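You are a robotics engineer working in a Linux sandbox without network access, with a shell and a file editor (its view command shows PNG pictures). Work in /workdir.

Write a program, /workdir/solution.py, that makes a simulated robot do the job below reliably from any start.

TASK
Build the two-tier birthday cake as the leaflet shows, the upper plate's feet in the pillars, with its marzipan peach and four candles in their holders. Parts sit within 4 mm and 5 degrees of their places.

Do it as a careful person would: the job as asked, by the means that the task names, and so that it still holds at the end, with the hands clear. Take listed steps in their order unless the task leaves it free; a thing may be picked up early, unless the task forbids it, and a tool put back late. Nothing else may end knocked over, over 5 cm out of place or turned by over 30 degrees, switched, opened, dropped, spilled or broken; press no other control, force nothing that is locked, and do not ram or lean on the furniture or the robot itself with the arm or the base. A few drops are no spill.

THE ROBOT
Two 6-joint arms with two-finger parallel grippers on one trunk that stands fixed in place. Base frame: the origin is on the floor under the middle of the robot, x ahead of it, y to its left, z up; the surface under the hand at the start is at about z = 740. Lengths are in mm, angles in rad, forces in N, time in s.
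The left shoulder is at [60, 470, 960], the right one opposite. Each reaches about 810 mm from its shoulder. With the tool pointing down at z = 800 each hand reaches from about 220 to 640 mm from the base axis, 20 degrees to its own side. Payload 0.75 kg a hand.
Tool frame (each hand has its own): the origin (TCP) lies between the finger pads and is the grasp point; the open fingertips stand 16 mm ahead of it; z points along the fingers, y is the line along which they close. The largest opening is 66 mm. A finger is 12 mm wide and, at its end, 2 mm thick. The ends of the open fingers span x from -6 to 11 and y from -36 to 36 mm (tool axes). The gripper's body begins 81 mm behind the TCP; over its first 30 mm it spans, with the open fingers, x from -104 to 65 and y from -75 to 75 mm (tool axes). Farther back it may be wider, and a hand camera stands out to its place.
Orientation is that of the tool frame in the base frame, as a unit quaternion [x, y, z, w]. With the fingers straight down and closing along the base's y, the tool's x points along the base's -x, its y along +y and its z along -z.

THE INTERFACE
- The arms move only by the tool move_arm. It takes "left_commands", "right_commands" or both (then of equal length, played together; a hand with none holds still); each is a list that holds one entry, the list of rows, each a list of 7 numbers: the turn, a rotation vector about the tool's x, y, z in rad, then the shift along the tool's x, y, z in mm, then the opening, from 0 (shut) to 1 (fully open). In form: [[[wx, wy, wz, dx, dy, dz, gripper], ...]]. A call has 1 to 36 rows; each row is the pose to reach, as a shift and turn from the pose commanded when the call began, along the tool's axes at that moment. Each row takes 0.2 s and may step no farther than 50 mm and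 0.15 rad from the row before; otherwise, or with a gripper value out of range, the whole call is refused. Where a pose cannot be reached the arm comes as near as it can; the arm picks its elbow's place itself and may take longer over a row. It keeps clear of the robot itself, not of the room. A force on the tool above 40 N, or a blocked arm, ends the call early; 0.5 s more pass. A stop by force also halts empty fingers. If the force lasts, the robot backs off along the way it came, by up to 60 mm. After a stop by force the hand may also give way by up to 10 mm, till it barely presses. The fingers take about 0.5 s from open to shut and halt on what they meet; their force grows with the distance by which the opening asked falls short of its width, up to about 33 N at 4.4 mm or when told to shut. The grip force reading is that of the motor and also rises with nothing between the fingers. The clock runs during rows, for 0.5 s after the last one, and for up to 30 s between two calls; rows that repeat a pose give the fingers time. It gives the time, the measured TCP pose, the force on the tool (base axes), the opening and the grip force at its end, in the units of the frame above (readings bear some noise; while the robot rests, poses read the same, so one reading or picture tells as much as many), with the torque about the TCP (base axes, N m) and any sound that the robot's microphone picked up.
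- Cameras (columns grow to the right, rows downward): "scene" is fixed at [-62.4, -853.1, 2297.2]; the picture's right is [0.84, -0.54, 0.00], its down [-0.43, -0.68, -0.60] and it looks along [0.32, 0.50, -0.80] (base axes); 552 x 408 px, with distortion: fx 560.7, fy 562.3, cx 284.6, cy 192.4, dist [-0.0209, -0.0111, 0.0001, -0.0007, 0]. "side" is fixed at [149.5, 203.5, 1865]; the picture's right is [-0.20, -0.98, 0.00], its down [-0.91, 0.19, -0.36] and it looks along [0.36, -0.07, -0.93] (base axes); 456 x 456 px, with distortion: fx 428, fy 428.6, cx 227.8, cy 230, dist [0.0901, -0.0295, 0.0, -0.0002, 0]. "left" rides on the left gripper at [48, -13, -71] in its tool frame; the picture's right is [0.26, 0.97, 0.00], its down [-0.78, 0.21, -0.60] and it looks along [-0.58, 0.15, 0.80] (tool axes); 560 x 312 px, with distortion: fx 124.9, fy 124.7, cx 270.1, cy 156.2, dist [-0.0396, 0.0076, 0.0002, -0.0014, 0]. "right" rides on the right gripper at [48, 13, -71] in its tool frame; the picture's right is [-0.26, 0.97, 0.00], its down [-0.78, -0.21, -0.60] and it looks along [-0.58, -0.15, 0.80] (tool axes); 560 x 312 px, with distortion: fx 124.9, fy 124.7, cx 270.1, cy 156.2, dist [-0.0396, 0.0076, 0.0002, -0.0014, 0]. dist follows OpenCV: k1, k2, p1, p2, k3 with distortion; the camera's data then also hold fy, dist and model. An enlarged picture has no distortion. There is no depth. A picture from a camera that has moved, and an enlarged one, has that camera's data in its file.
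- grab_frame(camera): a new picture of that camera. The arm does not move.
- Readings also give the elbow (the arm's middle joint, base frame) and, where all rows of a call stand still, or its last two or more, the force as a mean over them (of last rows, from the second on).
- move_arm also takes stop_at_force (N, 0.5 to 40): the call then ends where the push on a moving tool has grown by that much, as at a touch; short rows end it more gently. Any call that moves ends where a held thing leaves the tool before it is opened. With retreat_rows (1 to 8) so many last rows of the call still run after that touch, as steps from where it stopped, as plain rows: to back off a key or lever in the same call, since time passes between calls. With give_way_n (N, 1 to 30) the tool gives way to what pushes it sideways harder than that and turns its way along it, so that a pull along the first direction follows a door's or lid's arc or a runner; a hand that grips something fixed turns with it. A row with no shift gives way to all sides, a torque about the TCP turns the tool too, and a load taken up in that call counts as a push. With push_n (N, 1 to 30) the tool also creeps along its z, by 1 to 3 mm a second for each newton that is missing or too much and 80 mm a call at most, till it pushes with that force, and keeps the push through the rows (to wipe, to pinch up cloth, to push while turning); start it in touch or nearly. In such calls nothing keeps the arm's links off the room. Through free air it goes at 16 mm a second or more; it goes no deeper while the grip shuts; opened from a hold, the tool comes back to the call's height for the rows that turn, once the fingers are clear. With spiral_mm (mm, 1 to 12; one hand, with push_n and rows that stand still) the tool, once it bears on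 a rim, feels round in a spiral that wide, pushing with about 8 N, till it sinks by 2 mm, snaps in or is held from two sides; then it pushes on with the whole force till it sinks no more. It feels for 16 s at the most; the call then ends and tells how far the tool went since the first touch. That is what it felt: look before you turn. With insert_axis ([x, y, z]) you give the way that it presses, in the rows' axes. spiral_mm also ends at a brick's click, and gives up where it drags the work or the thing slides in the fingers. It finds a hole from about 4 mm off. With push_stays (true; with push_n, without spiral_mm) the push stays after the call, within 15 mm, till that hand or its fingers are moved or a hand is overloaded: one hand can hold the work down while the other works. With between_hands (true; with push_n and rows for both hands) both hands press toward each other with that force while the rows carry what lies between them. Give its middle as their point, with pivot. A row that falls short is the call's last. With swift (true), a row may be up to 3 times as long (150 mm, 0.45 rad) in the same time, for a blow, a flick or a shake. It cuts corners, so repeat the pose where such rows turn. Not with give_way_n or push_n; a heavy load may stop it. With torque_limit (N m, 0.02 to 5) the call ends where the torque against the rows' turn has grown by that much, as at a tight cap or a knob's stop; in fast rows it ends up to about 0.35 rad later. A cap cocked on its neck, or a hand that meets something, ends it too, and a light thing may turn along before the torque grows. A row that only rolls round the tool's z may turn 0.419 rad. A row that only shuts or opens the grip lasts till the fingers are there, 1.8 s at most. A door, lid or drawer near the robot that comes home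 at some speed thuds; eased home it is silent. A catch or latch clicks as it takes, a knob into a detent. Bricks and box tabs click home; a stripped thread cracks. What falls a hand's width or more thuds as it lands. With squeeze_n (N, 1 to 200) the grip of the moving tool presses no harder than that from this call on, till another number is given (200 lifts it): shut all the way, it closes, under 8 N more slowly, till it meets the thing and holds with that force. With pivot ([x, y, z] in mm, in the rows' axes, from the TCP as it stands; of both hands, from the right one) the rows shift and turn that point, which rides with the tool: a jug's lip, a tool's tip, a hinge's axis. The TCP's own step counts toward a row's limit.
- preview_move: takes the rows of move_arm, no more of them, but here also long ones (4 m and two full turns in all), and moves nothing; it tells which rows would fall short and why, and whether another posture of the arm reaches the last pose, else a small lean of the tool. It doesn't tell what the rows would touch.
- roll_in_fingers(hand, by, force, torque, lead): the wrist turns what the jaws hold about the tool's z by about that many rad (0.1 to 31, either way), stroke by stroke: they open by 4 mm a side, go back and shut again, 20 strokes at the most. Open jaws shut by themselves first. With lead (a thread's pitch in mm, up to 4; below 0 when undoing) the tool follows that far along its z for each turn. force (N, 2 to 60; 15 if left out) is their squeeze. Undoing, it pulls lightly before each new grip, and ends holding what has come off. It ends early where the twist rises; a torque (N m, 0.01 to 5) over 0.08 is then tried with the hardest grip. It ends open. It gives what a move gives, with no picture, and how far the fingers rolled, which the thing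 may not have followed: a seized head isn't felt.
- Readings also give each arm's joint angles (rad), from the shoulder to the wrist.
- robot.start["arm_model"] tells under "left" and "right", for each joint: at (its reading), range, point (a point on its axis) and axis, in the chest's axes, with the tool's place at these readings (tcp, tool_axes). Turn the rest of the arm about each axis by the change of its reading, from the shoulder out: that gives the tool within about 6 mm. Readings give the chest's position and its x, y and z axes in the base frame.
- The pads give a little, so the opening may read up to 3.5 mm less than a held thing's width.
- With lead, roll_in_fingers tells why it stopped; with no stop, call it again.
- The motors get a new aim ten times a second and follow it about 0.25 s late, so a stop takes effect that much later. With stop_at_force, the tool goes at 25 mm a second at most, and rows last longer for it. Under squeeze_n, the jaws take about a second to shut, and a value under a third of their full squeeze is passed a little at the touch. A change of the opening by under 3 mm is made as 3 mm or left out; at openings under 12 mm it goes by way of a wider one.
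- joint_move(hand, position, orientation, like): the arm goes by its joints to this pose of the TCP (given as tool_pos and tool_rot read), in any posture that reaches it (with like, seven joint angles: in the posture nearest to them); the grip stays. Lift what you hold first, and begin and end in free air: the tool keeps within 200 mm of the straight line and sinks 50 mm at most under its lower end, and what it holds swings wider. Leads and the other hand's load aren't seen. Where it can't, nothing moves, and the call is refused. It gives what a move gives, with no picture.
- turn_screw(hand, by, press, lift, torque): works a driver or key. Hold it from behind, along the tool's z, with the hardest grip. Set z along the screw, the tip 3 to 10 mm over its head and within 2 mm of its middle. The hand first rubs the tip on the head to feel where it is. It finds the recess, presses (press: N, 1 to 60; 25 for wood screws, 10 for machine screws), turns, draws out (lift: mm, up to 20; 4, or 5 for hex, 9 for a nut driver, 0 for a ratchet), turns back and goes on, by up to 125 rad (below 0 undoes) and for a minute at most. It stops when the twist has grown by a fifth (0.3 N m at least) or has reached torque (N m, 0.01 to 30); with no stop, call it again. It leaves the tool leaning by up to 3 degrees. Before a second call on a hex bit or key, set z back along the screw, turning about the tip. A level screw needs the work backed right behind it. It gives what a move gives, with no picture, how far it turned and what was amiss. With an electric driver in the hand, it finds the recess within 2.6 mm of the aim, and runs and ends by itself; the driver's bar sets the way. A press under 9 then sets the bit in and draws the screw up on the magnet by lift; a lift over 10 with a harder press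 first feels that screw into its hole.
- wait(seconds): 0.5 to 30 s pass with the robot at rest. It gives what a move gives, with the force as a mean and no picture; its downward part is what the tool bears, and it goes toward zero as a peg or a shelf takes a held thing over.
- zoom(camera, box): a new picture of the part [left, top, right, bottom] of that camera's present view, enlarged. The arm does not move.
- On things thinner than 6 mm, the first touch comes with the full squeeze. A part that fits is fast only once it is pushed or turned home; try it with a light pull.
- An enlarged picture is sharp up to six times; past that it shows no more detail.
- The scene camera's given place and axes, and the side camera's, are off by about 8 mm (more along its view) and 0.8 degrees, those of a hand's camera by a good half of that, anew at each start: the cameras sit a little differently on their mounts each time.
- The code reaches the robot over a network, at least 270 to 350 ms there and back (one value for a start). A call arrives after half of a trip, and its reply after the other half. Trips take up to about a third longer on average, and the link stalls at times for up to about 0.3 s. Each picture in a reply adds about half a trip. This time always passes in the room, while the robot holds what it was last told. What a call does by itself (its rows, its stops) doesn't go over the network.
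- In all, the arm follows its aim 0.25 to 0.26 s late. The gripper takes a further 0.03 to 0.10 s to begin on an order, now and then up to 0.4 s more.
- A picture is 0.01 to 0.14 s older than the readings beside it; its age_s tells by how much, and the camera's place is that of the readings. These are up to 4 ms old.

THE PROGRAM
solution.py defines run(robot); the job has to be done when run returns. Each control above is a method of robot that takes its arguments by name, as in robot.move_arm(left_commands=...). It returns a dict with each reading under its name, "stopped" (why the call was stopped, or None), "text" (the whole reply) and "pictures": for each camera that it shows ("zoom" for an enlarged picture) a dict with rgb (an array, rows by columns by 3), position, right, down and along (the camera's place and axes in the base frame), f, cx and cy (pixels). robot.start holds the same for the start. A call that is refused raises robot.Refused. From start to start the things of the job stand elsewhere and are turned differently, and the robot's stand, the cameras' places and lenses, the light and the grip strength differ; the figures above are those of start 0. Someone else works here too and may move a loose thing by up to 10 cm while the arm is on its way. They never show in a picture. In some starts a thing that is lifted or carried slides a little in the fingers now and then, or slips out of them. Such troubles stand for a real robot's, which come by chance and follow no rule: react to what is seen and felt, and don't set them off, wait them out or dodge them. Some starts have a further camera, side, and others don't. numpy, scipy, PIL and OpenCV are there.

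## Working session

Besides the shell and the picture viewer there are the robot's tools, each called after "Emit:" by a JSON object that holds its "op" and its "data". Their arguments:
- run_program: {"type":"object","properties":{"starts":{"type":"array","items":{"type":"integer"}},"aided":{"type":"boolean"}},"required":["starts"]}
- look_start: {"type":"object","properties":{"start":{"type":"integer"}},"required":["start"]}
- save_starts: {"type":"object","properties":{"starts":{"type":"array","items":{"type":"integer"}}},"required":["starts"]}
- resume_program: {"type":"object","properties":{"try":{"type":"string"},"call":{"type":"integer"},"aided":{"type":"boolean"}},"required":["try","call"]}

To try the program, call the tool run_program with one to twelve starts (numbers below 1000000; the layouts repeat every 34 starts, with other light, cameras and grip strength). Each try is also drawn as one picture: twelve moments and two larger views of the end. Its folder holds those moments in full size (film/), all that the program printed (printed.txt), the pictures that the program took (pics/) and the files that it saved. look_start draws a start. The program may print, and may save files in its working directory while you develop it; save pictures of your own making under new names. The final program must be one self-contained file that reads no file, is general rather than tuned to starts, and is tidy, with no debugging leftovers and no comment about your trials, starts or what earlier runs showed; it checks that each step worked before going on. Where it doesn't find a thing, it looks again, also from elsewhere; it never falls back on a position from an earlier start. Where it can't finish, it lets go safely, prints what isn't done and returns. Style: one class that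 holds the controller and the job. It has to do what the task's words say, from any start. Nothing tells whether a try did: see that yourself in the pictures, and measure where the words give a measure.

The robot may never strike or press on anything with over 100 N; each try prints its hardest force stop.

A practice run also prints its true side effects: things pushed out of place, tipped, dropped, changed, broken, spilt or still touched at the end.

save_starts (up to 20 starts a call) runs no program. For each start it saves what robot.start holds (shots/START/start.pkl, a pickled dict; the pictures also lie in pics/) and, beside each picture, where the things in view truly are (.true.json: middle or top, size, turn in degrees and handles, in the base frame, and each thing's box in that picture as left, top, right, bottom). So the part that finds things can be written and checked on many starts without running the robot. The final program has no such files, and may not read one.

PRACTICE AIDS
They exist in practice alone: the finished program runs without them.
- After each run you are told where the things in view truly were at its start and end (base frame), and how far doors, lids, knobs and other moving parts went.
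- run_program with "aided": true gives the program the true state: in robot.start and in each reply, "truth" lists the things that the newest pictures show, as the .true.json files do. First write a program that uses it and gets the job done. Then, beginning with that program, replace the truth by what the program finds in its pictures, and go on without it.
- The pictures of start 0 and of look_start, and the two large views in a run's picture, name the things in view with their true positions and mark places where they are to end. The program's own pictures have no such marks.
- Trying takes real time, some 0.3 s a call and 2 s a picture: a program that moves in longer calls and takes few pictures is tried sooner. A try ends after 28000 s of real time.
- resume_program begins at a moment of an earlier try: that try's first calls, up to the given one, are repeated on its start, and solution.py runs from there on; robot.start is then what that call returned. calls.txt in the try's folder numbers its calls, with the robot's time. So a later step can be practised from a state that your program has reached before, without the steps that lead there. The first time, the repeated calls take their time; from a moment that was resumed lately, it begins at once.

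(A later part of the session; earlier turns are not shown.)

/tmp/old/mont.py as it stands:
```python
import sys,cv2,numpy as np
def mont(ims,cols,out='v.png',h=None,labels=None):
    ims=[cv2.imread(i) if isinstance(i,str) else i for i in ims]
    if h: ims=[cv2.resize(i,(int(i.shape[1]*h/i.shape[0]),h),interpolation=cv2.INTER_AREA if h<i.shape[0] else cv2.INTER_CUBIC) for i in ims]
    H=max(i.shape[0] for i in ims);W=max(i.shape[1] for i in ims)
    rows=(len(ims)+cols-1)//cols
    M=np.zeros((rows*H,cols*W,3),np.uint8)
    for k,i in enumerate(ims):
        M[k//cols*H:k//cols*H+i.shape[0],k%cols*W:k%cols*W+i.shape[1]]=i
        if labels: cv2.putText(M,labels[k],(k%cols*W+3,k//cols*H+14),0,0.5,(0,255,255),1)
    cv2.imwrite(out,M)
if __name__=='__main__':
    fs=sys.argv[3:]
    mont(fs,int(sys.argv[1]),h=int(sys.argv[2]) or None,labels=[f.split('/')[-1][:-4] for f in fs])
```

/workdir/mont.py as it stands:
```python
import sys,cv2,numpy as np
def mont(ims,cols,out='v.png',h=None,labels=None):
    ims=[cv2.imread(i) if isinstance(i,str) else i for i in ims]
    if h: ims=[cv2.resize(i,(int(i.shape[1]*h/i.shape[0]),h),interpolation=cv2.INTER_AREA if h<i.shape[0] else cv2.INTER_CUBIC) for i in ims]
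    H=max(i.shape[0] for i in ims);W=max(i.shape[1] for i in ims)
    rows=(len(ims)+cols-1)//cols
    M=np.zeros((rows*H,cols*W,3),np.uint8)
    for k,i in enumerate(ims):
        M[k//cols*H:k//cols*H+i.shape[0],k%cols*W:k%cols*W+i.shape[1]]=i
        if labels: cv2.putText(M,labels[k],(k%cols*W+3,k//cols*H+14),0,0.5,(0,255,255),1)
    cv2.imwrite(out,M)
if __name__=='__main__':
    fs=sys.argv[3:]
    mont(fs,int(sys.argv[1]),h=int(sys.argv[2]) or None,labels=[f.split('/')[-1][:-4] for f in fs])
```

View /workdir/v.png

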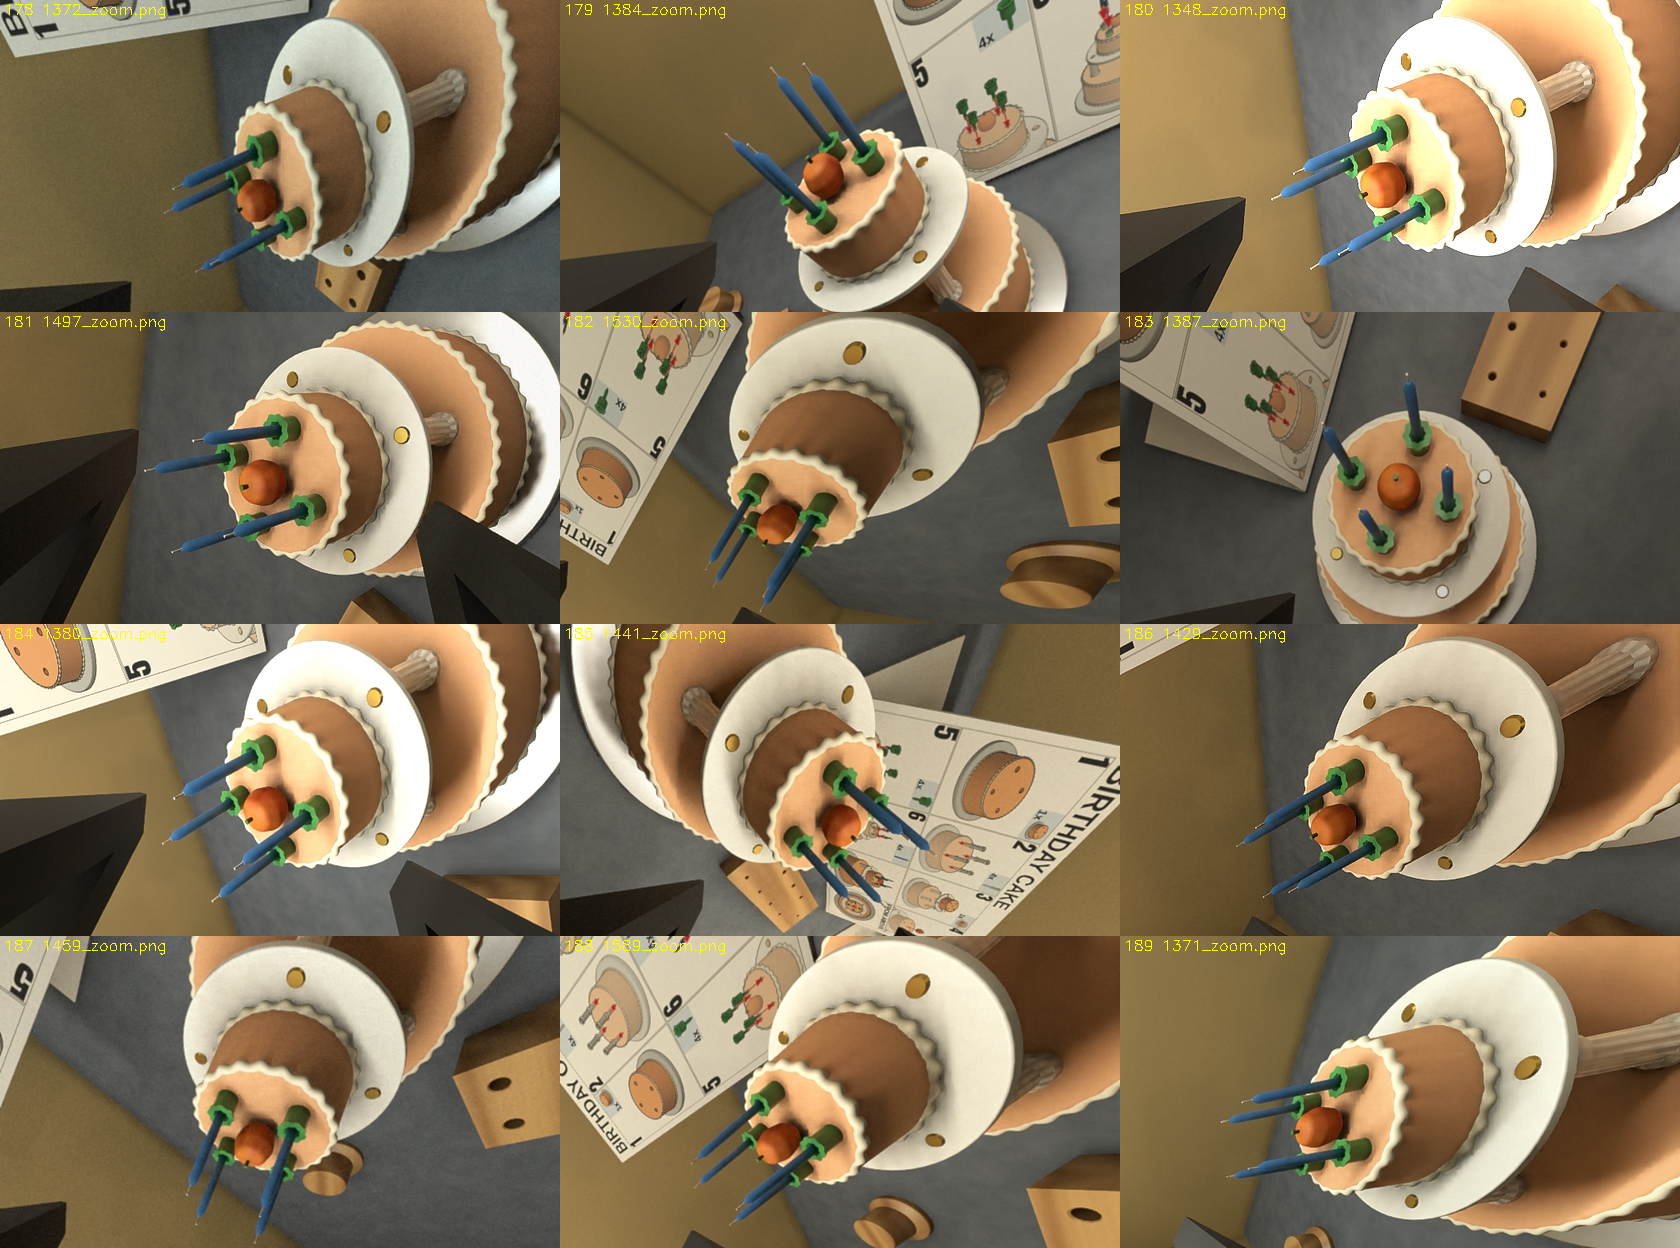

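Emit:
{"op": "run_program", "data": {"starts": [190,191,192,193,194,195,196,197,198,199,268,269]}}

```text
start 190: the program ran to its end; ended at 1866 s after 1402 calls; force stops 0; side effects: none; picture: runs/069_start190/film.png
truly, at the start (base frame, mm): cake pillar middle [428.0, 344.0, 803.0], turned -117.0 degrees; cake pillar middle [405.0, 300.0, 803.0], turned -117.0 degrees; cake pillar middle [472.0, 321.0, 803.0], turned -117.0 degrees; cake pillar middle [449.0, 277.0, 803.0], turned -117.0 degrees; small cake middle [635.0, 451.0, 804.0], turned -58.0 degrees; candle holder middle [603.0, -272.0, 748.0], turned 136.0 degrees; birthday candle middle [509.0, -113.0, 776.0], turned -90.0 degrees; candle holder middle [556.0, -157.0, 748.0], turned 124.0 degrees; birthday candle middle [509.0, -158.0, 776.0], turned -90.0 degrees; candle holder middle [410.0, -287.0, 747.0], turned 175.0 degrees; birthday candle middle [509.0, -203.0, 776.0], turned -90.0 degrees; candle holder middle [386.0, -240.0, 748.0], turned -21.0 degrees; birthday candle middle [509.0, -248.0, 776.0], turned -90.0 degrees; marzipan peach middle [419.0, -223.0, 761.0], turned -27.0 degrees; peach wedge middle [473.0, -705.0, 751.0], turned 0.0 degrees; peach wedge middle [473.0, -760.0, 751.0], turned 4.0 degrees
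truly, at the end (base frame, mm): cake pillar middle [571.0, 37.0, 815.0], turned -75.0 degrees; cake pillar middle [571.0, 122.0, 815.0], turned 3.0 degrees; cake pillar middle [486.0, 123.0, 815.0], turned -4.0 degrees; cake pillar middle [486.0, 38.0, 815.0], turned -164.0 degrees; small cake middle [528.0, 79.0, 891.0], turned -90.0 degrees; candle holder middle [528.0, 110.0, 917.0], turned 2.0 degrees; birthday candle middle [528.0, 49.0, 952.0], turned -72.0 degrees; candle holder middle [497.0, 79.0, 917.0], turned -30.0 degrees; birthday candle middle [558.0, 80.0, 952.0], turned -24.0 degrees; candle holder middle [528.0, 49.0, 917.0], turned -55.0 degrees; birthday candle middle [528.0, 110.0, 952.0], turned -35.0 degrees; candle holder middle [558.0, 80.0, 917.0], turned 24.0 degrees; birthday candle middle [497.0, 79.0, 952.0], turned -52.0 degrees; marzipan peach middle [527.0, 79.0, 923.0], turned -83.0 degrees; pillar block middle [439.0, 311.0, 760.0], turned -117.0 degrees; candle block middle [483.0, -200.0, 753.0], turned -90.0 degrees
The cake is built.

start 191: the program ran to its end; ended at 1908 s after 1470 calls; force stops 0; side effects: none; picture: runs/069_start191/film.png
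truly, at the start (base frame, mm): cake pillar middle [447.0, 313.0, 803.0], turned -80.0 degrees; cake pillar middle [456.0, 263.0, 803.0], turned -80.0 degrees; cake pillar middle [497.0, 321.0, 803.0], turned -80.0 degrees; cake pillar middle [505.0, 272.0, 803.0], turned -80.0 degrees; small cake middle [525.0, 452.0, 804.0], turned -96.0 degrees; candle holder middle [435.0, -56.0, 748.0], turned 99.0 degrees; birthday candle middle [506.0, -110.0, 776.0], turned -91.0 degrees; candle holder middle [367.0, -64.0, 748.0], turned 23.0 degrees; birthday candle middle [505.0, -155.0, 776.0], turned -91.0 degrees; candle holder middle [616.0, -142.0, 748.0], turned 119.0 degrees; birthday candle middle [505.0, -200.0, 776.0], turned -91.0 degrees; candle holder middle [577.0, -220.0, 748.0], turned -84.0 degrees; birthday candle middle [504.0, -245.0, 776.0], turned -91.0 degrees; marzipan peach middle [413.0, -139.0, 761.0], turned 176.0 degrees; peach wedge middle [473.0, -705.0, 751.0], turned 0.0 degrees; peach wedge middle [473.0, -760.0, 751.0], turned 4.0 degrees
truly, at the end (base frame, mm): cake pillar middle [487.0, 122.0, 815.0], turned -95.0 degrees; cake pillar middle [571.0, 37.0, 815.0], turned 175.0 degrees; cake pillar middle [487.0, 37.0, 815.0], turned -91.0 degrees; cake pillar middle [571.0, 122.0, 815.0], turned -87.0 degrees; small cake middle [528.0, 79.0, 891.0], turned -90.0 degrees; candle holder middle [528.0, 110.0, 917.0], turned -31.0 degrees; birthday candle middle [560.0, 78.0, 952.0], turned -24.0 degrees; candle holder middle [559.0, 78.0, 917.0], turned -18.0 degrees; birthday candle middle [528.0, 47.0, 952.0], turned -57.0 degrees; candle holder middle [496.0, 79.0, 917.0], turned 113.0 degrees; birthday candle middle [529.0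, 110.0, 952.0], turned -46.0 degrees; candle holder middle [528.0, 48.0, 917.0], turned 165.0 degrees; birthday candle middle [496.0, 79.0, 952.0], turned -161.0 degrees; marzipan peach middle [528.0, 79.0, 923.0], turned 80.0 degrees; pillar block middle [475.0, 293.0, 760.0], turned -80.0 degrees; wooden riser middle [527.0, 451.0, 763.0], turned -95.0 degrees
Setback: the holder does not lie as it did.
The cake is built.

start 192: the program ran to its end; ended at 1777 s after 1341 calls; force stops 0; side effects: none; picture: runs/069_start192/film.png
truly, at the start (base frame, mm): cake pillar middle [514.0, 303.0, 803.0], turned -94.0 degrees; cake pillar middle [511.0, 253.0, 803.0], turned -94.0 degrees; cake pillar middle [564.0, 300.0, 803.0], turned -94.0 degrees; cake pillar middle [561.0, 250.0, 803.0], turned -94.0 degrees; small cake middle [438.0, 464.0, 804.0], turned -115.0 degrees; candle holder middle [362.0, -165.0, 748.0], turned 95.0 degrees; candle holder middle [600.0, -218.0, 748.0], turned -26.0 degrees; birthday candle middle [494.0, -172.0, 776.0], turned -87.0 degrees; candle holder middle [616.0, -85.0, 748.0], turned -19.0 degrees; birthday candle middle [497.0, -217.0, 776.0], turned -87.0 degrees; candle holder middle [380.0, -48.0, 748.0], turned 69.0 degrees; birthday candle middle [499.0, -262.0, 776.0], turned -87.0 degrees; marzipan peach middle [533.0, -265.0, 749.0], turned -134.0 degrees; candle block middle [471.0, -216.0, 753.0], turned -87.0 degrees; large cake middle [529.0, 80.0, 781.0], turned -90.0 degrees; pillar block middle [537.0, 277.0, 760.0], turned -94.0 degrees
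truly, at the end (base frame, mm): cake pillar middle [572.0, 123.0, 815.0], turned -56.0 degrees; cake pillar middle [487.0, 122.0, 815.0], turned -97.0 degrees; cake pillar middle [572.0, 38.0, 815.0], turned -73.0 degrees; cake pillar middle [487.0, 37.0, 815.0], turned -118.0 degrees; small cake middle [530.0, 79.0, 891.0], turned -179.0 degrees; candle holder middle [530.0, 110.0, 917.0], turned 17.0 degrees; birthday candle middle [561.0, 79.0, 952.0], turned -10.0 degrees; candle holder middle [530.0, 48.0, 917.0], turned 131.0 degrees; birthday candle middle [530.0, 48.0, 952.0], turned -56.0 degrees; candle holder middle [499.0, 78.0, 917.0], turned 109.0 degrees; birthday candle middle [530.0, 109.0, 952.0], turned -45.0 degrees; candle holder middle [561.0, 79.0, 917.0], turned -24.0 degrees; birthday candle middle [499.0, 78.0, 952.0], turned -179.0 degrees; marzipan peach middle [530.0, 79.0, 923.0], turned 157.0 degrees; wooden riser middle [438.0, 465.0, 763.0], turned -115.0 degrees; candle block middle [467.0, -219.0, 753.0], turned -87.0 degrees
The cake is built.

start 193: the program ran to its end; ended at 1594 s after 1246 calls; force stops 0; side effects: none; picture: runs/069_start193/film.png
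truly, at the start (base frame, mm): cake pillar middle [396.0, 247.0, 803.0], turned -82.0 degrees; cake pillar middle [402.0, 198.0, 803.0], turned -82.0 degrees; cake pillar middle [445.0, 254.0, 803.0], turned -82.0 degrees; cake pillar middle [452.0, 204.0, 803.0], turned -82.0 degrees; small cake middle [504.0, 401.0, 804.0], turned -55.0 degrees; candle holder middle [418.0, -310.0, 748.0], turned -164.0 degrees; birthday candle middle [509.0, -163.0, 776.0], turned -90.0 degrees; candle holder middle [561.0, -243.0, 748.0], turned 46.0 degrees; birthday candle middle [509.0, -208.0, 776.0], turned -90.0 degrees; candle holder middle [369.0, -37.0, 748.0], turned -164.0 degrees; birthday candle middle [509.0, -253.0, 776.0], turned -90.0 degrees; candle holder middle [366.0, -209.0, 748.0], turned 46.0 degrees; birthday candle middle [509.0, -298.0, 776.0], turned -90.0 degrees; marzipan peach middle [646.0, -338.0, 757.0], turned -169.0 degrees; pillar block middle [424.0, 226.0, 760.0], turned -82.0 degrees; large cake middle [529.0, 30.0, 781.0], turned -90.0 degrees
truly, at the end (base frame, mm): cake pillar middle [572.0, 72.0, 815.0], turned -70.0 degrees; cake pillar middle [487.0, -13.0, 815.0], turned -75.0 degrees; cake pillar middle [571.0, -13.0, 815.0], turned -71.0 degrees; cake pillar middle [487.0, 72.0, 815.0], turned -98.0 degrees; small cake middle [530.0, 29.0, 891.0], turned -91.0 degrees; candle holder middle [499.0, 29.0, 917.0], turned 114.0 degrees; birthday candle middle [561.0, 28.0, 952.0], turned -60.0 degrees; candle holder middle [531.0, 60.0, 917.0], turned 0.0 degrees; birthday candle middle [529.0, -2.0, 952.0], turned -66.0 degrees; candle holder middle [561.0, 28.0, 917.0], turned 23.0 degrees; birthday candle middle [531.0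, 60.0, 952.0], turned -53.0 degrees; candle holder middle [530.0, -2.0, 917.0], turned 156.0 degrees; birthday candle middle [499.0, 29.0, 952.0], turned -64.0 degrees; marzipan peach middle [529.0, 29.0, 923.0], turned -140.0 degrees; wooden riser middle [505.0, 401.0, 763.0], turned -54.0 degrees; pillar block middle [423.0, 226.0, 760.0], turned -82.0 degrees
The cake is built.

start 194: the program ran to its end; ended at 1715 s after 1262 calls; force stops 0; side effects: none; picture: runs/069_start194/film.png
truly, at the start (base frame, mm): cake pillar middle [519.0, 247.0, 803.0], turned -97.0 degrees; cake pillar middle [513.0, 197.0, 803.0], turned -97.0 degrees; cake pillar middle [569.0, 241.0, 803.0], turned -97.0 degrees; cake pillar middle [562.0, 191.0, 803.0], turned -97.0 degrees; small cake middle [632.0, 410.0, 804.0], turned -125.0 degrees; candle holder middle [462.0, -387.0, 747.0], turned 16.0 degrees; birthday candle middle [505.0, -163.0, 776.0], turned -90.0 degrees; candle holder middle [355.0, -209.0, 748.0], turned -114.0 degrees; birthday candle middle [505.0, -208.0, 776.0], turned -90.0 degrees; candle holder middle [568.0, -336.0, 748.0], turned 75.0 degrees; birthday candle middle [504.0, -253.0, 776.0], turned -90.0 degrees; candle holder middle [536.0, -352.0, 748.0], turned 29.0 degrees; birthday candle middle [504.0, -298.0, 776.0], turned -90.0 degrees; marzipan peach middle [527.0, -485.0, 749.0], turned -21.0 degrees; candle block middle [479.0, -250.0, 753.0], turned -90.0 degrees; large cake middle [529.0, 30.0, 781.0], turned -90.0 degrees
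truly, at the end (base frame, mm): cake pillar middle [572.0, -13.0, 815.0], turned -69.0 degrees; cake pillar middle [572.0, 72.0, 815.0], turned -101.0 degrees; cake pillar middle [487.0, 72.0, 815.0], turned 6.0 degrees; cake pillar middle [487.0, -13.0, 815.0], turned 178.0 degrees; small cake middle [531.0, 29.0, 891.0], turned -180.0 degrees; candle holder middle [531.0, -2.0, 917.0], turned -158.0 degrees; birthday candle middle [563.0, 29.0, 952.0], turned -61.0 degrees; candle holder middle [563.0, 29.0, 917.0], turned 159.0 degrees; birthday candle middle [531.0, -2.0, 952.0], turned -70.0 degrees; candle holder middle [530.0, 60.0, 917.0], turned -67.0 degrees; birthday candle middle [530.0, 60.0, 952.0], turned -53.0 degrees; candle holder middle [500.0, 29.0, 917.0], turned 101.0 degrees; birthday candle middle [500.0, 29.0, 952.0], turned -180.0 degrees; marzipan peach middle [531.0, 29.0, 923.0], turned -68.0 degrees; candle block middle [480.0, -250.0, 753.0], turned -90.0 degrees; pillar block middle [540.0, 219.0, 760.0], turned -96.0 degrees
The cake is built.

start 195: the program ran to its end; ended at 1792 s after 1418 calls; force stops 0; side effects: none; picture: runs/069_start195/film.png
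truly, at the start (base frame, mm): cake pillar middle [509.0, 262.0, 803.0], turned -97.0 degrees; cake pillar middle [504.0, 212.0, 803.0], turned -97.0 degrees; cake pillar middle [559.0, 256.0, 803.0], turned -97.0 degrees; cake pillar middle [553.0, 206.0, 803.0], turned -97.0 degrees; small cake middle [629.0, 398.0, 804.0], turned -87.0 degrees; candle holder middle [474.0, -139.0, 748.0], turned -4.0 degrees; birthday candle middle [559.0, -163.0, 776.0], turned -90.0 degrees; candle holder middle [539.0, -126.0, 748.0], turned 101.0 degrees; birthday candle middle [559.0, -208.0, 776.0], turned -90.0 degrees; candle holder middle [420.0, -58.0, 748.0], turned -148.0 degrees; birthday candle middle [559.0, -253.0, 776.0], turned -90.0 degrees; candle holder middle [499.0, -413.0, 748.0], turned -166.0 degrees; birthday candle middle [559.0, -298.0, 776.0], turned -90.0 degrees; marzipan peach middle [705.0, -277.0, 755.0], turned -101.0 degrees; large cake middle [579.0, 30.0, 781.0], turned -90.0 degrees; pillar block middle [531.0, 234.0, 760.0], turned -97.0 degrees
truly, at the end (base frame, mm): cake pillar middle [621.0, 72.0, 815.0], turned -50.0 degrees; cake pillar middle [537.0, 72.0, 815.0], turned -87.0 degrees; cake pillar middle [621.0, -13.0, 815.0], turned -47.0 degrees; cake pillar middle [537.0, -12.0, 815.0], turned -105.0 degrees; small cake middle [579.0, 30.0, 891.0], turned -90.0 degrees; candle holder middle [580.0, 60.0, 917.0], turned 4.0 degrees; birthday candle middle [611.0, 30.0, 952.0], turned -59.0 degrees; candle holder middle [549.0, 29.0, 917.0], turned 95.0 degrees; birthday candle middle [580.0, -2.0, 952.0], turned -66.0 degrees; candle holder middle [611.0, 30.0, 917.0], turned 21.0 degrees; birthday candle middle [580.0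, 60.0, 952.0], turned -54.0 degrees; candle holder middle [580.0, -2.0, 917.0], turned 174.0 degrees; birthday candle middle [549.0, 29.0, 952.0], turned -81.0 degrees; marzipan peach middle [579.0, 30.0, 923.0], turned 100.0 degrees; candle block middle [533.0, -251.0, 753.0], turned -90.0 degrees; pillar block middle [532.0, 234.0, 760.0], turned -97.0 degrees
Setback: the pillar does not go into its seat.
The cake is built.

start 196: the program ran to its end; ended at 1689 s after 1331 calls; force stops 0; side effects: none; picture: runs/069_start196/film.png
truly, at the start (base frame, mm): cake pillar middle [460.0, 241.0, 803.0], turned -59.0 degrees; cake pillar middle [485.0, 198.0, 803.0], turned -59.0 degrees; cake pillar middle [503.0, 266.0, 803.0], turned -59.0 degrees; cake pillar middle [528.0, 223.0, 803.0], turned -59.0 degrees; small cake middle [561.0, 407.0, 804.0], turned -84.0 degrees; candle holder middle [602.0, -194.0, 748.0], turned -3.0 degrees; birthday candle middle [543.0, -130.0, 776.0], turned -90.0 degrees; candle holder middle [571.0, -283.0, 748.0], turned 1.0 degrees; birthday candle middle [543.0, -175.0, 776.0], turned -90.0 degrees; candle holder middle [415.0, -282.0, 748.0], turned 90.0 degrees; birthday candle middle [542.0, -220.0, 776.0], turned -90.0 degrees; candle holder middle [661.0, -293.0, 748.0], turned 52.0 degrees; birthday candle middle [542.0, -265.0, 776.0], turned -90.0 degrees; marzipan peach middle [413.0, -136.0, 749.0], turned -55.0 degrees; candle block middle [517.0, -217.0, 753.0], turned -90.0 degrees; pillar block middle [494.0, 232.0, 760.0], turned -59.0 degrees
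truly, at the end (base frame, mm): cake pillar middle [621.0, 72.0, 815.0], turned -18.0 degrees; cake pillar middle [536.0, -12.0, 815.0], turned -49.0 degrees; cake pillar middle [621.0, -12.0, 815.0], turned -43.0 degrees; cake pillar middle [536.0, 72.0, 815.0], turned -71.0 degrees; small cake middle [578.0, 30.0, 891.0], turned -90.0 degrees; candle holder middle [578.0, 0.0, 917.0], turned 150.0 degrees; birthday candle middle [610.0, 30.0, 952.0], turned -67.0 degrees; candle holder middle [547.0, 31.0, 917.0], turned 130.0 degrees; birthday candle middle [578.0, 0.0, 952.0], turned -74.0 degrees; candle holder middle [609.0, 30.0, 917.0], turned 39.0 degrees; birthday candle middle [579.0, 61.0, 952.0], turned -39.0 degrees; candle holder middle [579.0, 61.0, 917.0], turned -25.0 degrees; birthday candle middle [547.0, 31.0, 952.0], turned -56.0 degrees; marzipan peach middle [578.0, 31.0, 923.0], turned -178.0 degrees; wooden riser middle [563.0, 407.0, 763.0], turned -84.0 degrees; pillar block middle [494.0, 232.0, 760.0], turned -59.0 degrees
The cake is built.

start 197: the program ran to its end; ended at 1517 s after 1226 calls; force stops 0; side effects: none; picture: runs/069_start197/film.png
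truly, at the start (base frame, mm): cake pillar middle [406.0, 277.0, 803.0], turned -109.0 degrees; cake pillar middle [390.0, 230.0, 803.0], turned -109.0 degrees; cake pillar middle [453.0, 261.0, 803.0], turned -109.0 degrees; cake pillar middle [437.0, 213.0, 803.0], turned -109.0 degrees; small cake middle [618.0, 416.0, 804.0], turned -96.0 degrees; candle holder middle [389.0, -102.0, 748.0], turned -60.0 degrees; birthday candle middle [509.0, -163.0, 776.0], turned -90.0 degrees; candle holder middle [560.0, -296.0, 748.0], turned 35.0 degrees; birthday candle middle [509.0, -208.0, 776.0], turned -90.0 degrees; candle holder middle [436.0, -302.0, 763.0], turned -5.0 degrees; birthday candle middle [509.0, -253.0, 776.0], turned -90.0 degrees; candle holder middle [403.0, -268.0, 748.0], turned -8.0 degrees; birthday candle middle [509.0, -298.0, 776.0], turned -90.0 degrees; marzipan peach middle [599.0, -319.0, 749.0], turned 130.0 degrees; candle block middle [484.0, -250.0, 753.0], turned -90.0 degrees; pillar block middle [421.0, 245.0, 760.0], turned -109.0 degrees
truly, at the end (base frame, mm): cake pillar middle [571.0, 72.0, 815.0], turned -62.0 degrees; cake pillar middle [487.0, -13.0, 815.0], turned -79.0 degrees; cake pillar middle [571.0, -12.0, 815.0], turned -63.0 degrees; cake pillar middle [487.0, 72.0, 815.0], turned -92.0 degrees; small cake middle [529.0, 30.0, 891.0], turned -89.0 degrees; candle holder middle [560.0, 31.0, 917.0], turned 170.0 degrees; birthday candle middle [560.0, 31.0, 952.0], turned -60.0 degrees; candle holder middle [530.0, -1.0, 917.0], turned 143.0 degrees; birthday candle middle [530.0, -1.0, 952.0], turned -90.0 degrees; candle holder middle [499.0, 30.0, 917.0], turned 12.0 degrees; birthday candle middle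 [529.0, 62.0, 952.0], turned -44.0 degrees; candle holder middle [529.0, 62.0, 917.0], turned -23.0 degrees; birthday candle middle [499.0, 30.0, 952.0], turned 165.0 degrees; marzipan peach middle [529.0, 31.0, 923.0], turned 17.0 degrees; pillar block middle [420.0, 246.0, 760.0], turned -108.0 degrees; candle block middle [483.0, -250.0, 753.0], turned -90.0 degrees
The cake is built.

start 198: the program ran to its end; ended at 1672 s after 1371 calls; force stops 0; side effects: none; picture: runs/069_start198/film.png
truly, at the start (base frame, mm): cake pillar middle [527.0, 266.0, 803.0], turned -95.0 degrees; cake pillar middle [523.0, 217.0, 803.0], turned -95.0 degrees; cake pillar middle [577.0, 262.0, 803.0], turned -95.0 degrees; cake pillar middle [573.0, 213.0, 803.0], turned -95.0 degrees; small cake middle [632.0, 412.0, 804.0], turned -118.0 degrees; candle holder middle [417.0, -126.0, 748.0], turned 0.0 degrees; birthday candle middle [585.0, -202.0, 776.0], turned -100.0 degrees; candle holder middle [601.0, -112.0, 748.0], turned 102.0 degrees; birthday candle middle [577.0, -246.0, 776.0], turned -100.0 degrees; candle holder middle [655.0, -270.0, 748.0], turned -86.0 degrees; birthday candle middle [569.0, -290.0, 776.0], turned -100.0 degrees; candle holder middle [402.0, -235.0, 748.0], turned 111.0 degrees; birthday candle middle [561.0, -334.0, 776.0], turned -100.0 degrees; marzipan peach middle [472.0, -362.0, 761.0], turned 86.0 degrees; large cake middle [579.0, 30.0, 781.0], turned -90.0 degrees; pillar block middle [550.0, 240.0, 760.0], turned -95.0 degrees
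truly, at the end (base frame, mm): cake pillar middle [621.0, -13.0, 815.0], turned -25.0 degrees; cake pillar middle [622.0, 72.0, 815.0], turned -66.0 degrees; cake pillar middle [537.0, 73.0, 815.0], turned -110.0 degrees; cake pillar middle [537.0, -12.0, 815.0], turned -163.0 degrees; small cake middle [579.0, 31.0, 891.0], turned -90.0 degrees; candle holder middle [611.0, 31.0, 917.0], turned -1.0 degrees; birthday candle middle [611.0, 31.0, 952.0], turned -41.0 degrees; candle holder middle [548.0, 32.0, 917.0], turned 6.0 degrees; birthday candle middle [579.0, 1.0, 952.0], turned -69.0 degrees; candle holder middle [580.0, 62.0, 917.0], turned -8.0 degrees; birthday candle middle [580.0, 62.0, 952.0], turned -45.0 degrees; candle holder middle [579.0, 0.0, 917.0], turned 152.0 degrees; birthday candle middle [548.0, 31.0, 952.0], turned -59.0 degrees; marzipan peach middle [579.0, 30.0, 923.0], turned 126.0 degrees; candle block middle [543.0, -284.0, 753.0], turned -101.0 degrees; pillar block middle [549.0, 240.0, 760.0], turned -95.0 degrees
The cake is built.

start 199: the program ran to its end; ended at 1699 s after 1272 calls; force stops 0; side effects: none; picture: runs/069_start199/film.png
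truly, at the start (base frame, mm): cake pillar middle [438.0, 316.0, 803.0], turned -108.0 degrees; cake pillar middle [422.0, 268.0, 803.0], turned -108.0 degrees; cake pillar middle [485.0, 300.0, 803.0], turned -108.0 degrees; cake pillar middle [470.0, 253.0, 803.0], turned -108.0 degrees; small cake middle [566.0, 465.0, 804.0], turned -113.0 degrees; candle holder middle [416.0, -358.0, 748.0], turned 127.0 degrees; candle holder middle [465.0, -369.0, 747.0], turned -71.0 degrees; candle holder middle [366.0, 28.0, 748.0], turned 70.0 degrees; birthday candle middle [521.0, -247.0, 776.0], turned -89.0 degrees; candle holder middle [384.0, -303.0, 748.0], turned -47.0 degrees; birthday candle middle [521.0, -292.0, 776.0], turned -89.0 degrees; marzipan peach middle [598.0, -393.0, 749.0], turned 129.0 degrees; candle block middle [496.0, -245.0, 753.0], turned -89.0 degrees; large cake middle [529.0, 80.0, 781.0], turned -90.0 degrees; pillar block middle [454.0, 284.0, 760.0], turned -108.0 degrees
truly, at the end (base frame, mm): cake pillar middle [572.0, 122.0, 815.0], turned -85.0 degrees; cake pillar middle [486.0, 38.0, 815.0], turned -79.0 degrees; cake pillar middle [571.0, 38.0, 815.0], turned -95.0 degrees; cake pillar middle [486.0, 123.0, 815.0], turned -101.0 degrees; small cake middle [529.0, 80.0, 891.0], turned -90.0 degrees; candle holder middle [530.0, 111.0, 917.0], turned 67.0 degrees; birthday candle middle [561.0, 80.0, 952.0], turned -12.0 degrees; candle holder middle [499.0, 80.0, 917.0], turned 135.0 degrees; birthday candle middle [529.0, 50.0, 952.0], turned -55.0 degrees; candle holder middle [561.0, 80.0, 917.0], turned 12.0 degrees; birthday candle middle [530.0, 112.0, 952.0], turned -47.0 degrees; candle holder middle [529.0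, 49.0, 917.0], turned -179.0 degrees; birthday candle middle [499.0, 80.0, 952.0], turned -47.0 degrees; marzipan peach middle [529.0, 80.0, 923.0], turned 134.0 degrees; pillar block middle [451.0, 285.0, 760.0], turned -109.0 degrees; candle block middle [495.0, -245.0, 753.0], turned -89.0 degrees
The cake is built.

start 268: the program ran to its end; ended at 1820 s after 1394 calls; force stops 0; side effects: none; picture: runs/069_start268/film.png
truly, at the start (base frame, mm): cake pillar middle [416.0, 248.0, 803.0], turned -69.0 degrees; cake pillar middle [434.0, 201.0, 803.0], turned -69.0 degrees; cake pillar middle [463.0, 266.0, 803.0], turned -69.0 degrees; cake pillar middle [481.0, 219.0, 803.0], turned -69.0 degrees; small cake middle [617.0, 359.0, 804.0], turned -92.0 degrees; candle holder middle [467.0, -424.0, 748.0], turned -29.0 degrees; birthday candle middle [525.0, -153.0, 776.0], turned -89.0 degrees; candle holder middle [501.0, -393.0, 748.0], turned -16.0 degrees; birthday candle middle [526.0, -198.0, 776.0], turned -89.0 degrees; candle holder middle [398.0, -336.0, 748.0], turned -70.0 degrees; birthday candle middle [527.0, -243.0, 776.0], turned -89.0 degrees; candle holder middle [438.0, -329.0, 747.0], turned -87.0 degrees; birthday candle middle [528.0, -288.0, 776.0], turned -89.0 degrees; marzipan peach middle [623.0, -55.0, 749.0], turned 88.0 degrees; candle block middle [502.0, -241.0, 753.0], turned -89.0 degrees; large cake middle [529.0, 30.0, 781.0], turned -90.0 degrees
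truly, at the end (base frame, mm): cake pillar middle [571.0, -13.0, 815.0], turned -7.0 degrees; cake pillar middle [571.0, 72.0, 815.0], turned -90.0 degrees; cake pillar middle [487.0, 72.0, 815.0], turned 4.0 degrees; cake pillar middle [486.0, -12.0, 815.0], turned -167.0 degrees; small cake middle [529.0, 29.0, 891.0], turned -90.0 degrees; candle holder middle [560.0, 29.0, 917.0], turned 26.0 degrees; birthday candle middle [560.0, 29.0, 952.0], turned -67.0 degrees; candle holder middle [529.0, -1.0, 917.0], turned -177.0 degrees; birthday candle middle [529.0, -1.0, 952.0], turned -65.0 degrees; candle holder middle [499.0, 29.0, 917.0], turned 114.0 degrees; birthday candle middle [530.0, 60.0, 952.0], turned -49.0 degrees; candle holder middle [530.0, 61.0, 917.0], turned -65.0 degrees; birthday candle middle [499.0, 29.0, 952.0], turned -67.0 degrees; marzipan peach middle [529.0, 29.0, 923.0], turned 103.0 degrees; pillar block middle [449.0, 235.0, 760.0], turned -69.0 degrees; candle block middle [501.0, -241.0, 753.0], turned -89.0 degrees
The cake is built.

start 269: the program ran to its end; ended at 1776 s after 1363 calls; force stops 0; side effects: none; picture: runs/069_start269/film.png
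truly, at the start (base frame, mm): cake pillar middle [513.0, 357.0, 803.0], turned -70.0 degrees; cake pillar middle [530.0, 310.0, 803.0], turned -70.0 degrees; cake pillar middle [560.0, 374.0, 803.0], turned -70.0 degrees; cake pillar middle [577.0, 328.0, 803.0], turned -70.0 degrees; small cake middle [581.0, 515.0, 804.0], turned -94.0 degrees; candle holder middle [597.0, -32.0, 748.0], turned -94.0 degrees; birthday candle middle [495.0, -81.0, 776.0], turned -98.0 degrees; candle holder middle [392.0, 125.0, 748.0], turned -17.0 degrees; birthday candle middle [489.0, -126.0, 776.0], turned -98.0 degrees; candle holder middle [562.0, -38.0, 748.0], turned -17.0 degrees; birthday candle middle [483.0, -170.0, 776.0], turned -98.0 degrees; candle holder middle [417.0, -45.0, 748.0], turned -152.0 degrees; birthday candle middle [477.0, -215.0, 776.0], turned -98.0 degrees; marzipan peach middle [661.0, -175.0, 761.0], turned -3.0 degrees; candle block middle [459.0, -164.0, 753.0], turned -98.0 degrees; large cake middle [529.0, 130.0, 781.0], turned -90.0 degrees
truly, at the end (base frame, mm): cake pillar middle [571.0, 172.0, 815.0], turned -84.0 degrees; cake pillar middle [486.0, 87.0, 815.0], turned -81.0 degrees; cake pillar middle [571.0, 87.0, 815.0], turned -80.0 degrees; cake pillar middle [486.0, 172.0, 815.0], turned -119.0 degrees; small cake middle [529.0, 128.0, 891.0], turned -90.0 degrees; candle holder middle [497.0, 128.0, 917.0], turned 154.0 degrees; birthday candle middle [560.0, 128.0, 952.0], turned -157.0 degrees; candle holder middle [560.0, 128.0, 917.0], turned -29.0 degrees; birthday candle middle [528.0, 98.0, 952.0], turned -25.0 degrees; candle holder middle [529.0, 159.0, 917.0], turned -22.0 degrees; birthday candle middle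 [530.0, 159.0, 952.0], turned -152.0 degrees; candle holder middle [529.0, 97.0, 917.0], turned 143.0 degrees; birthday candle middle [497.0, 128.0, 952.0], turned -107.0 degrees; marzipan peach middle [528.0, 129.0, 923.0], turned -19.0 degrees; pillar block middle [541.0, 342.0, 760.0], turned -68.0 degrees; wooden riser middle [583.0, 515.0, 763.0], turned -94.0 degrees
The cake is built.
```

```bash
cd /workdir; python3 - <<'E'
import glob,cv2
from mont import mont
ims=[];lab=[]
for k in [*range(190,200),268,269]:
    f=sorted(glob.glob(f'runs/069_start{k}/pics/*.png'),key=lambda p:int(p.split('/')[-1].split('_')[0]))
    ims.append(cv2.imread(f[-1]));lab.append(f'{k}')
mont(ims,4,h=200,labels=lab)
E
```

```text
(no output)
```

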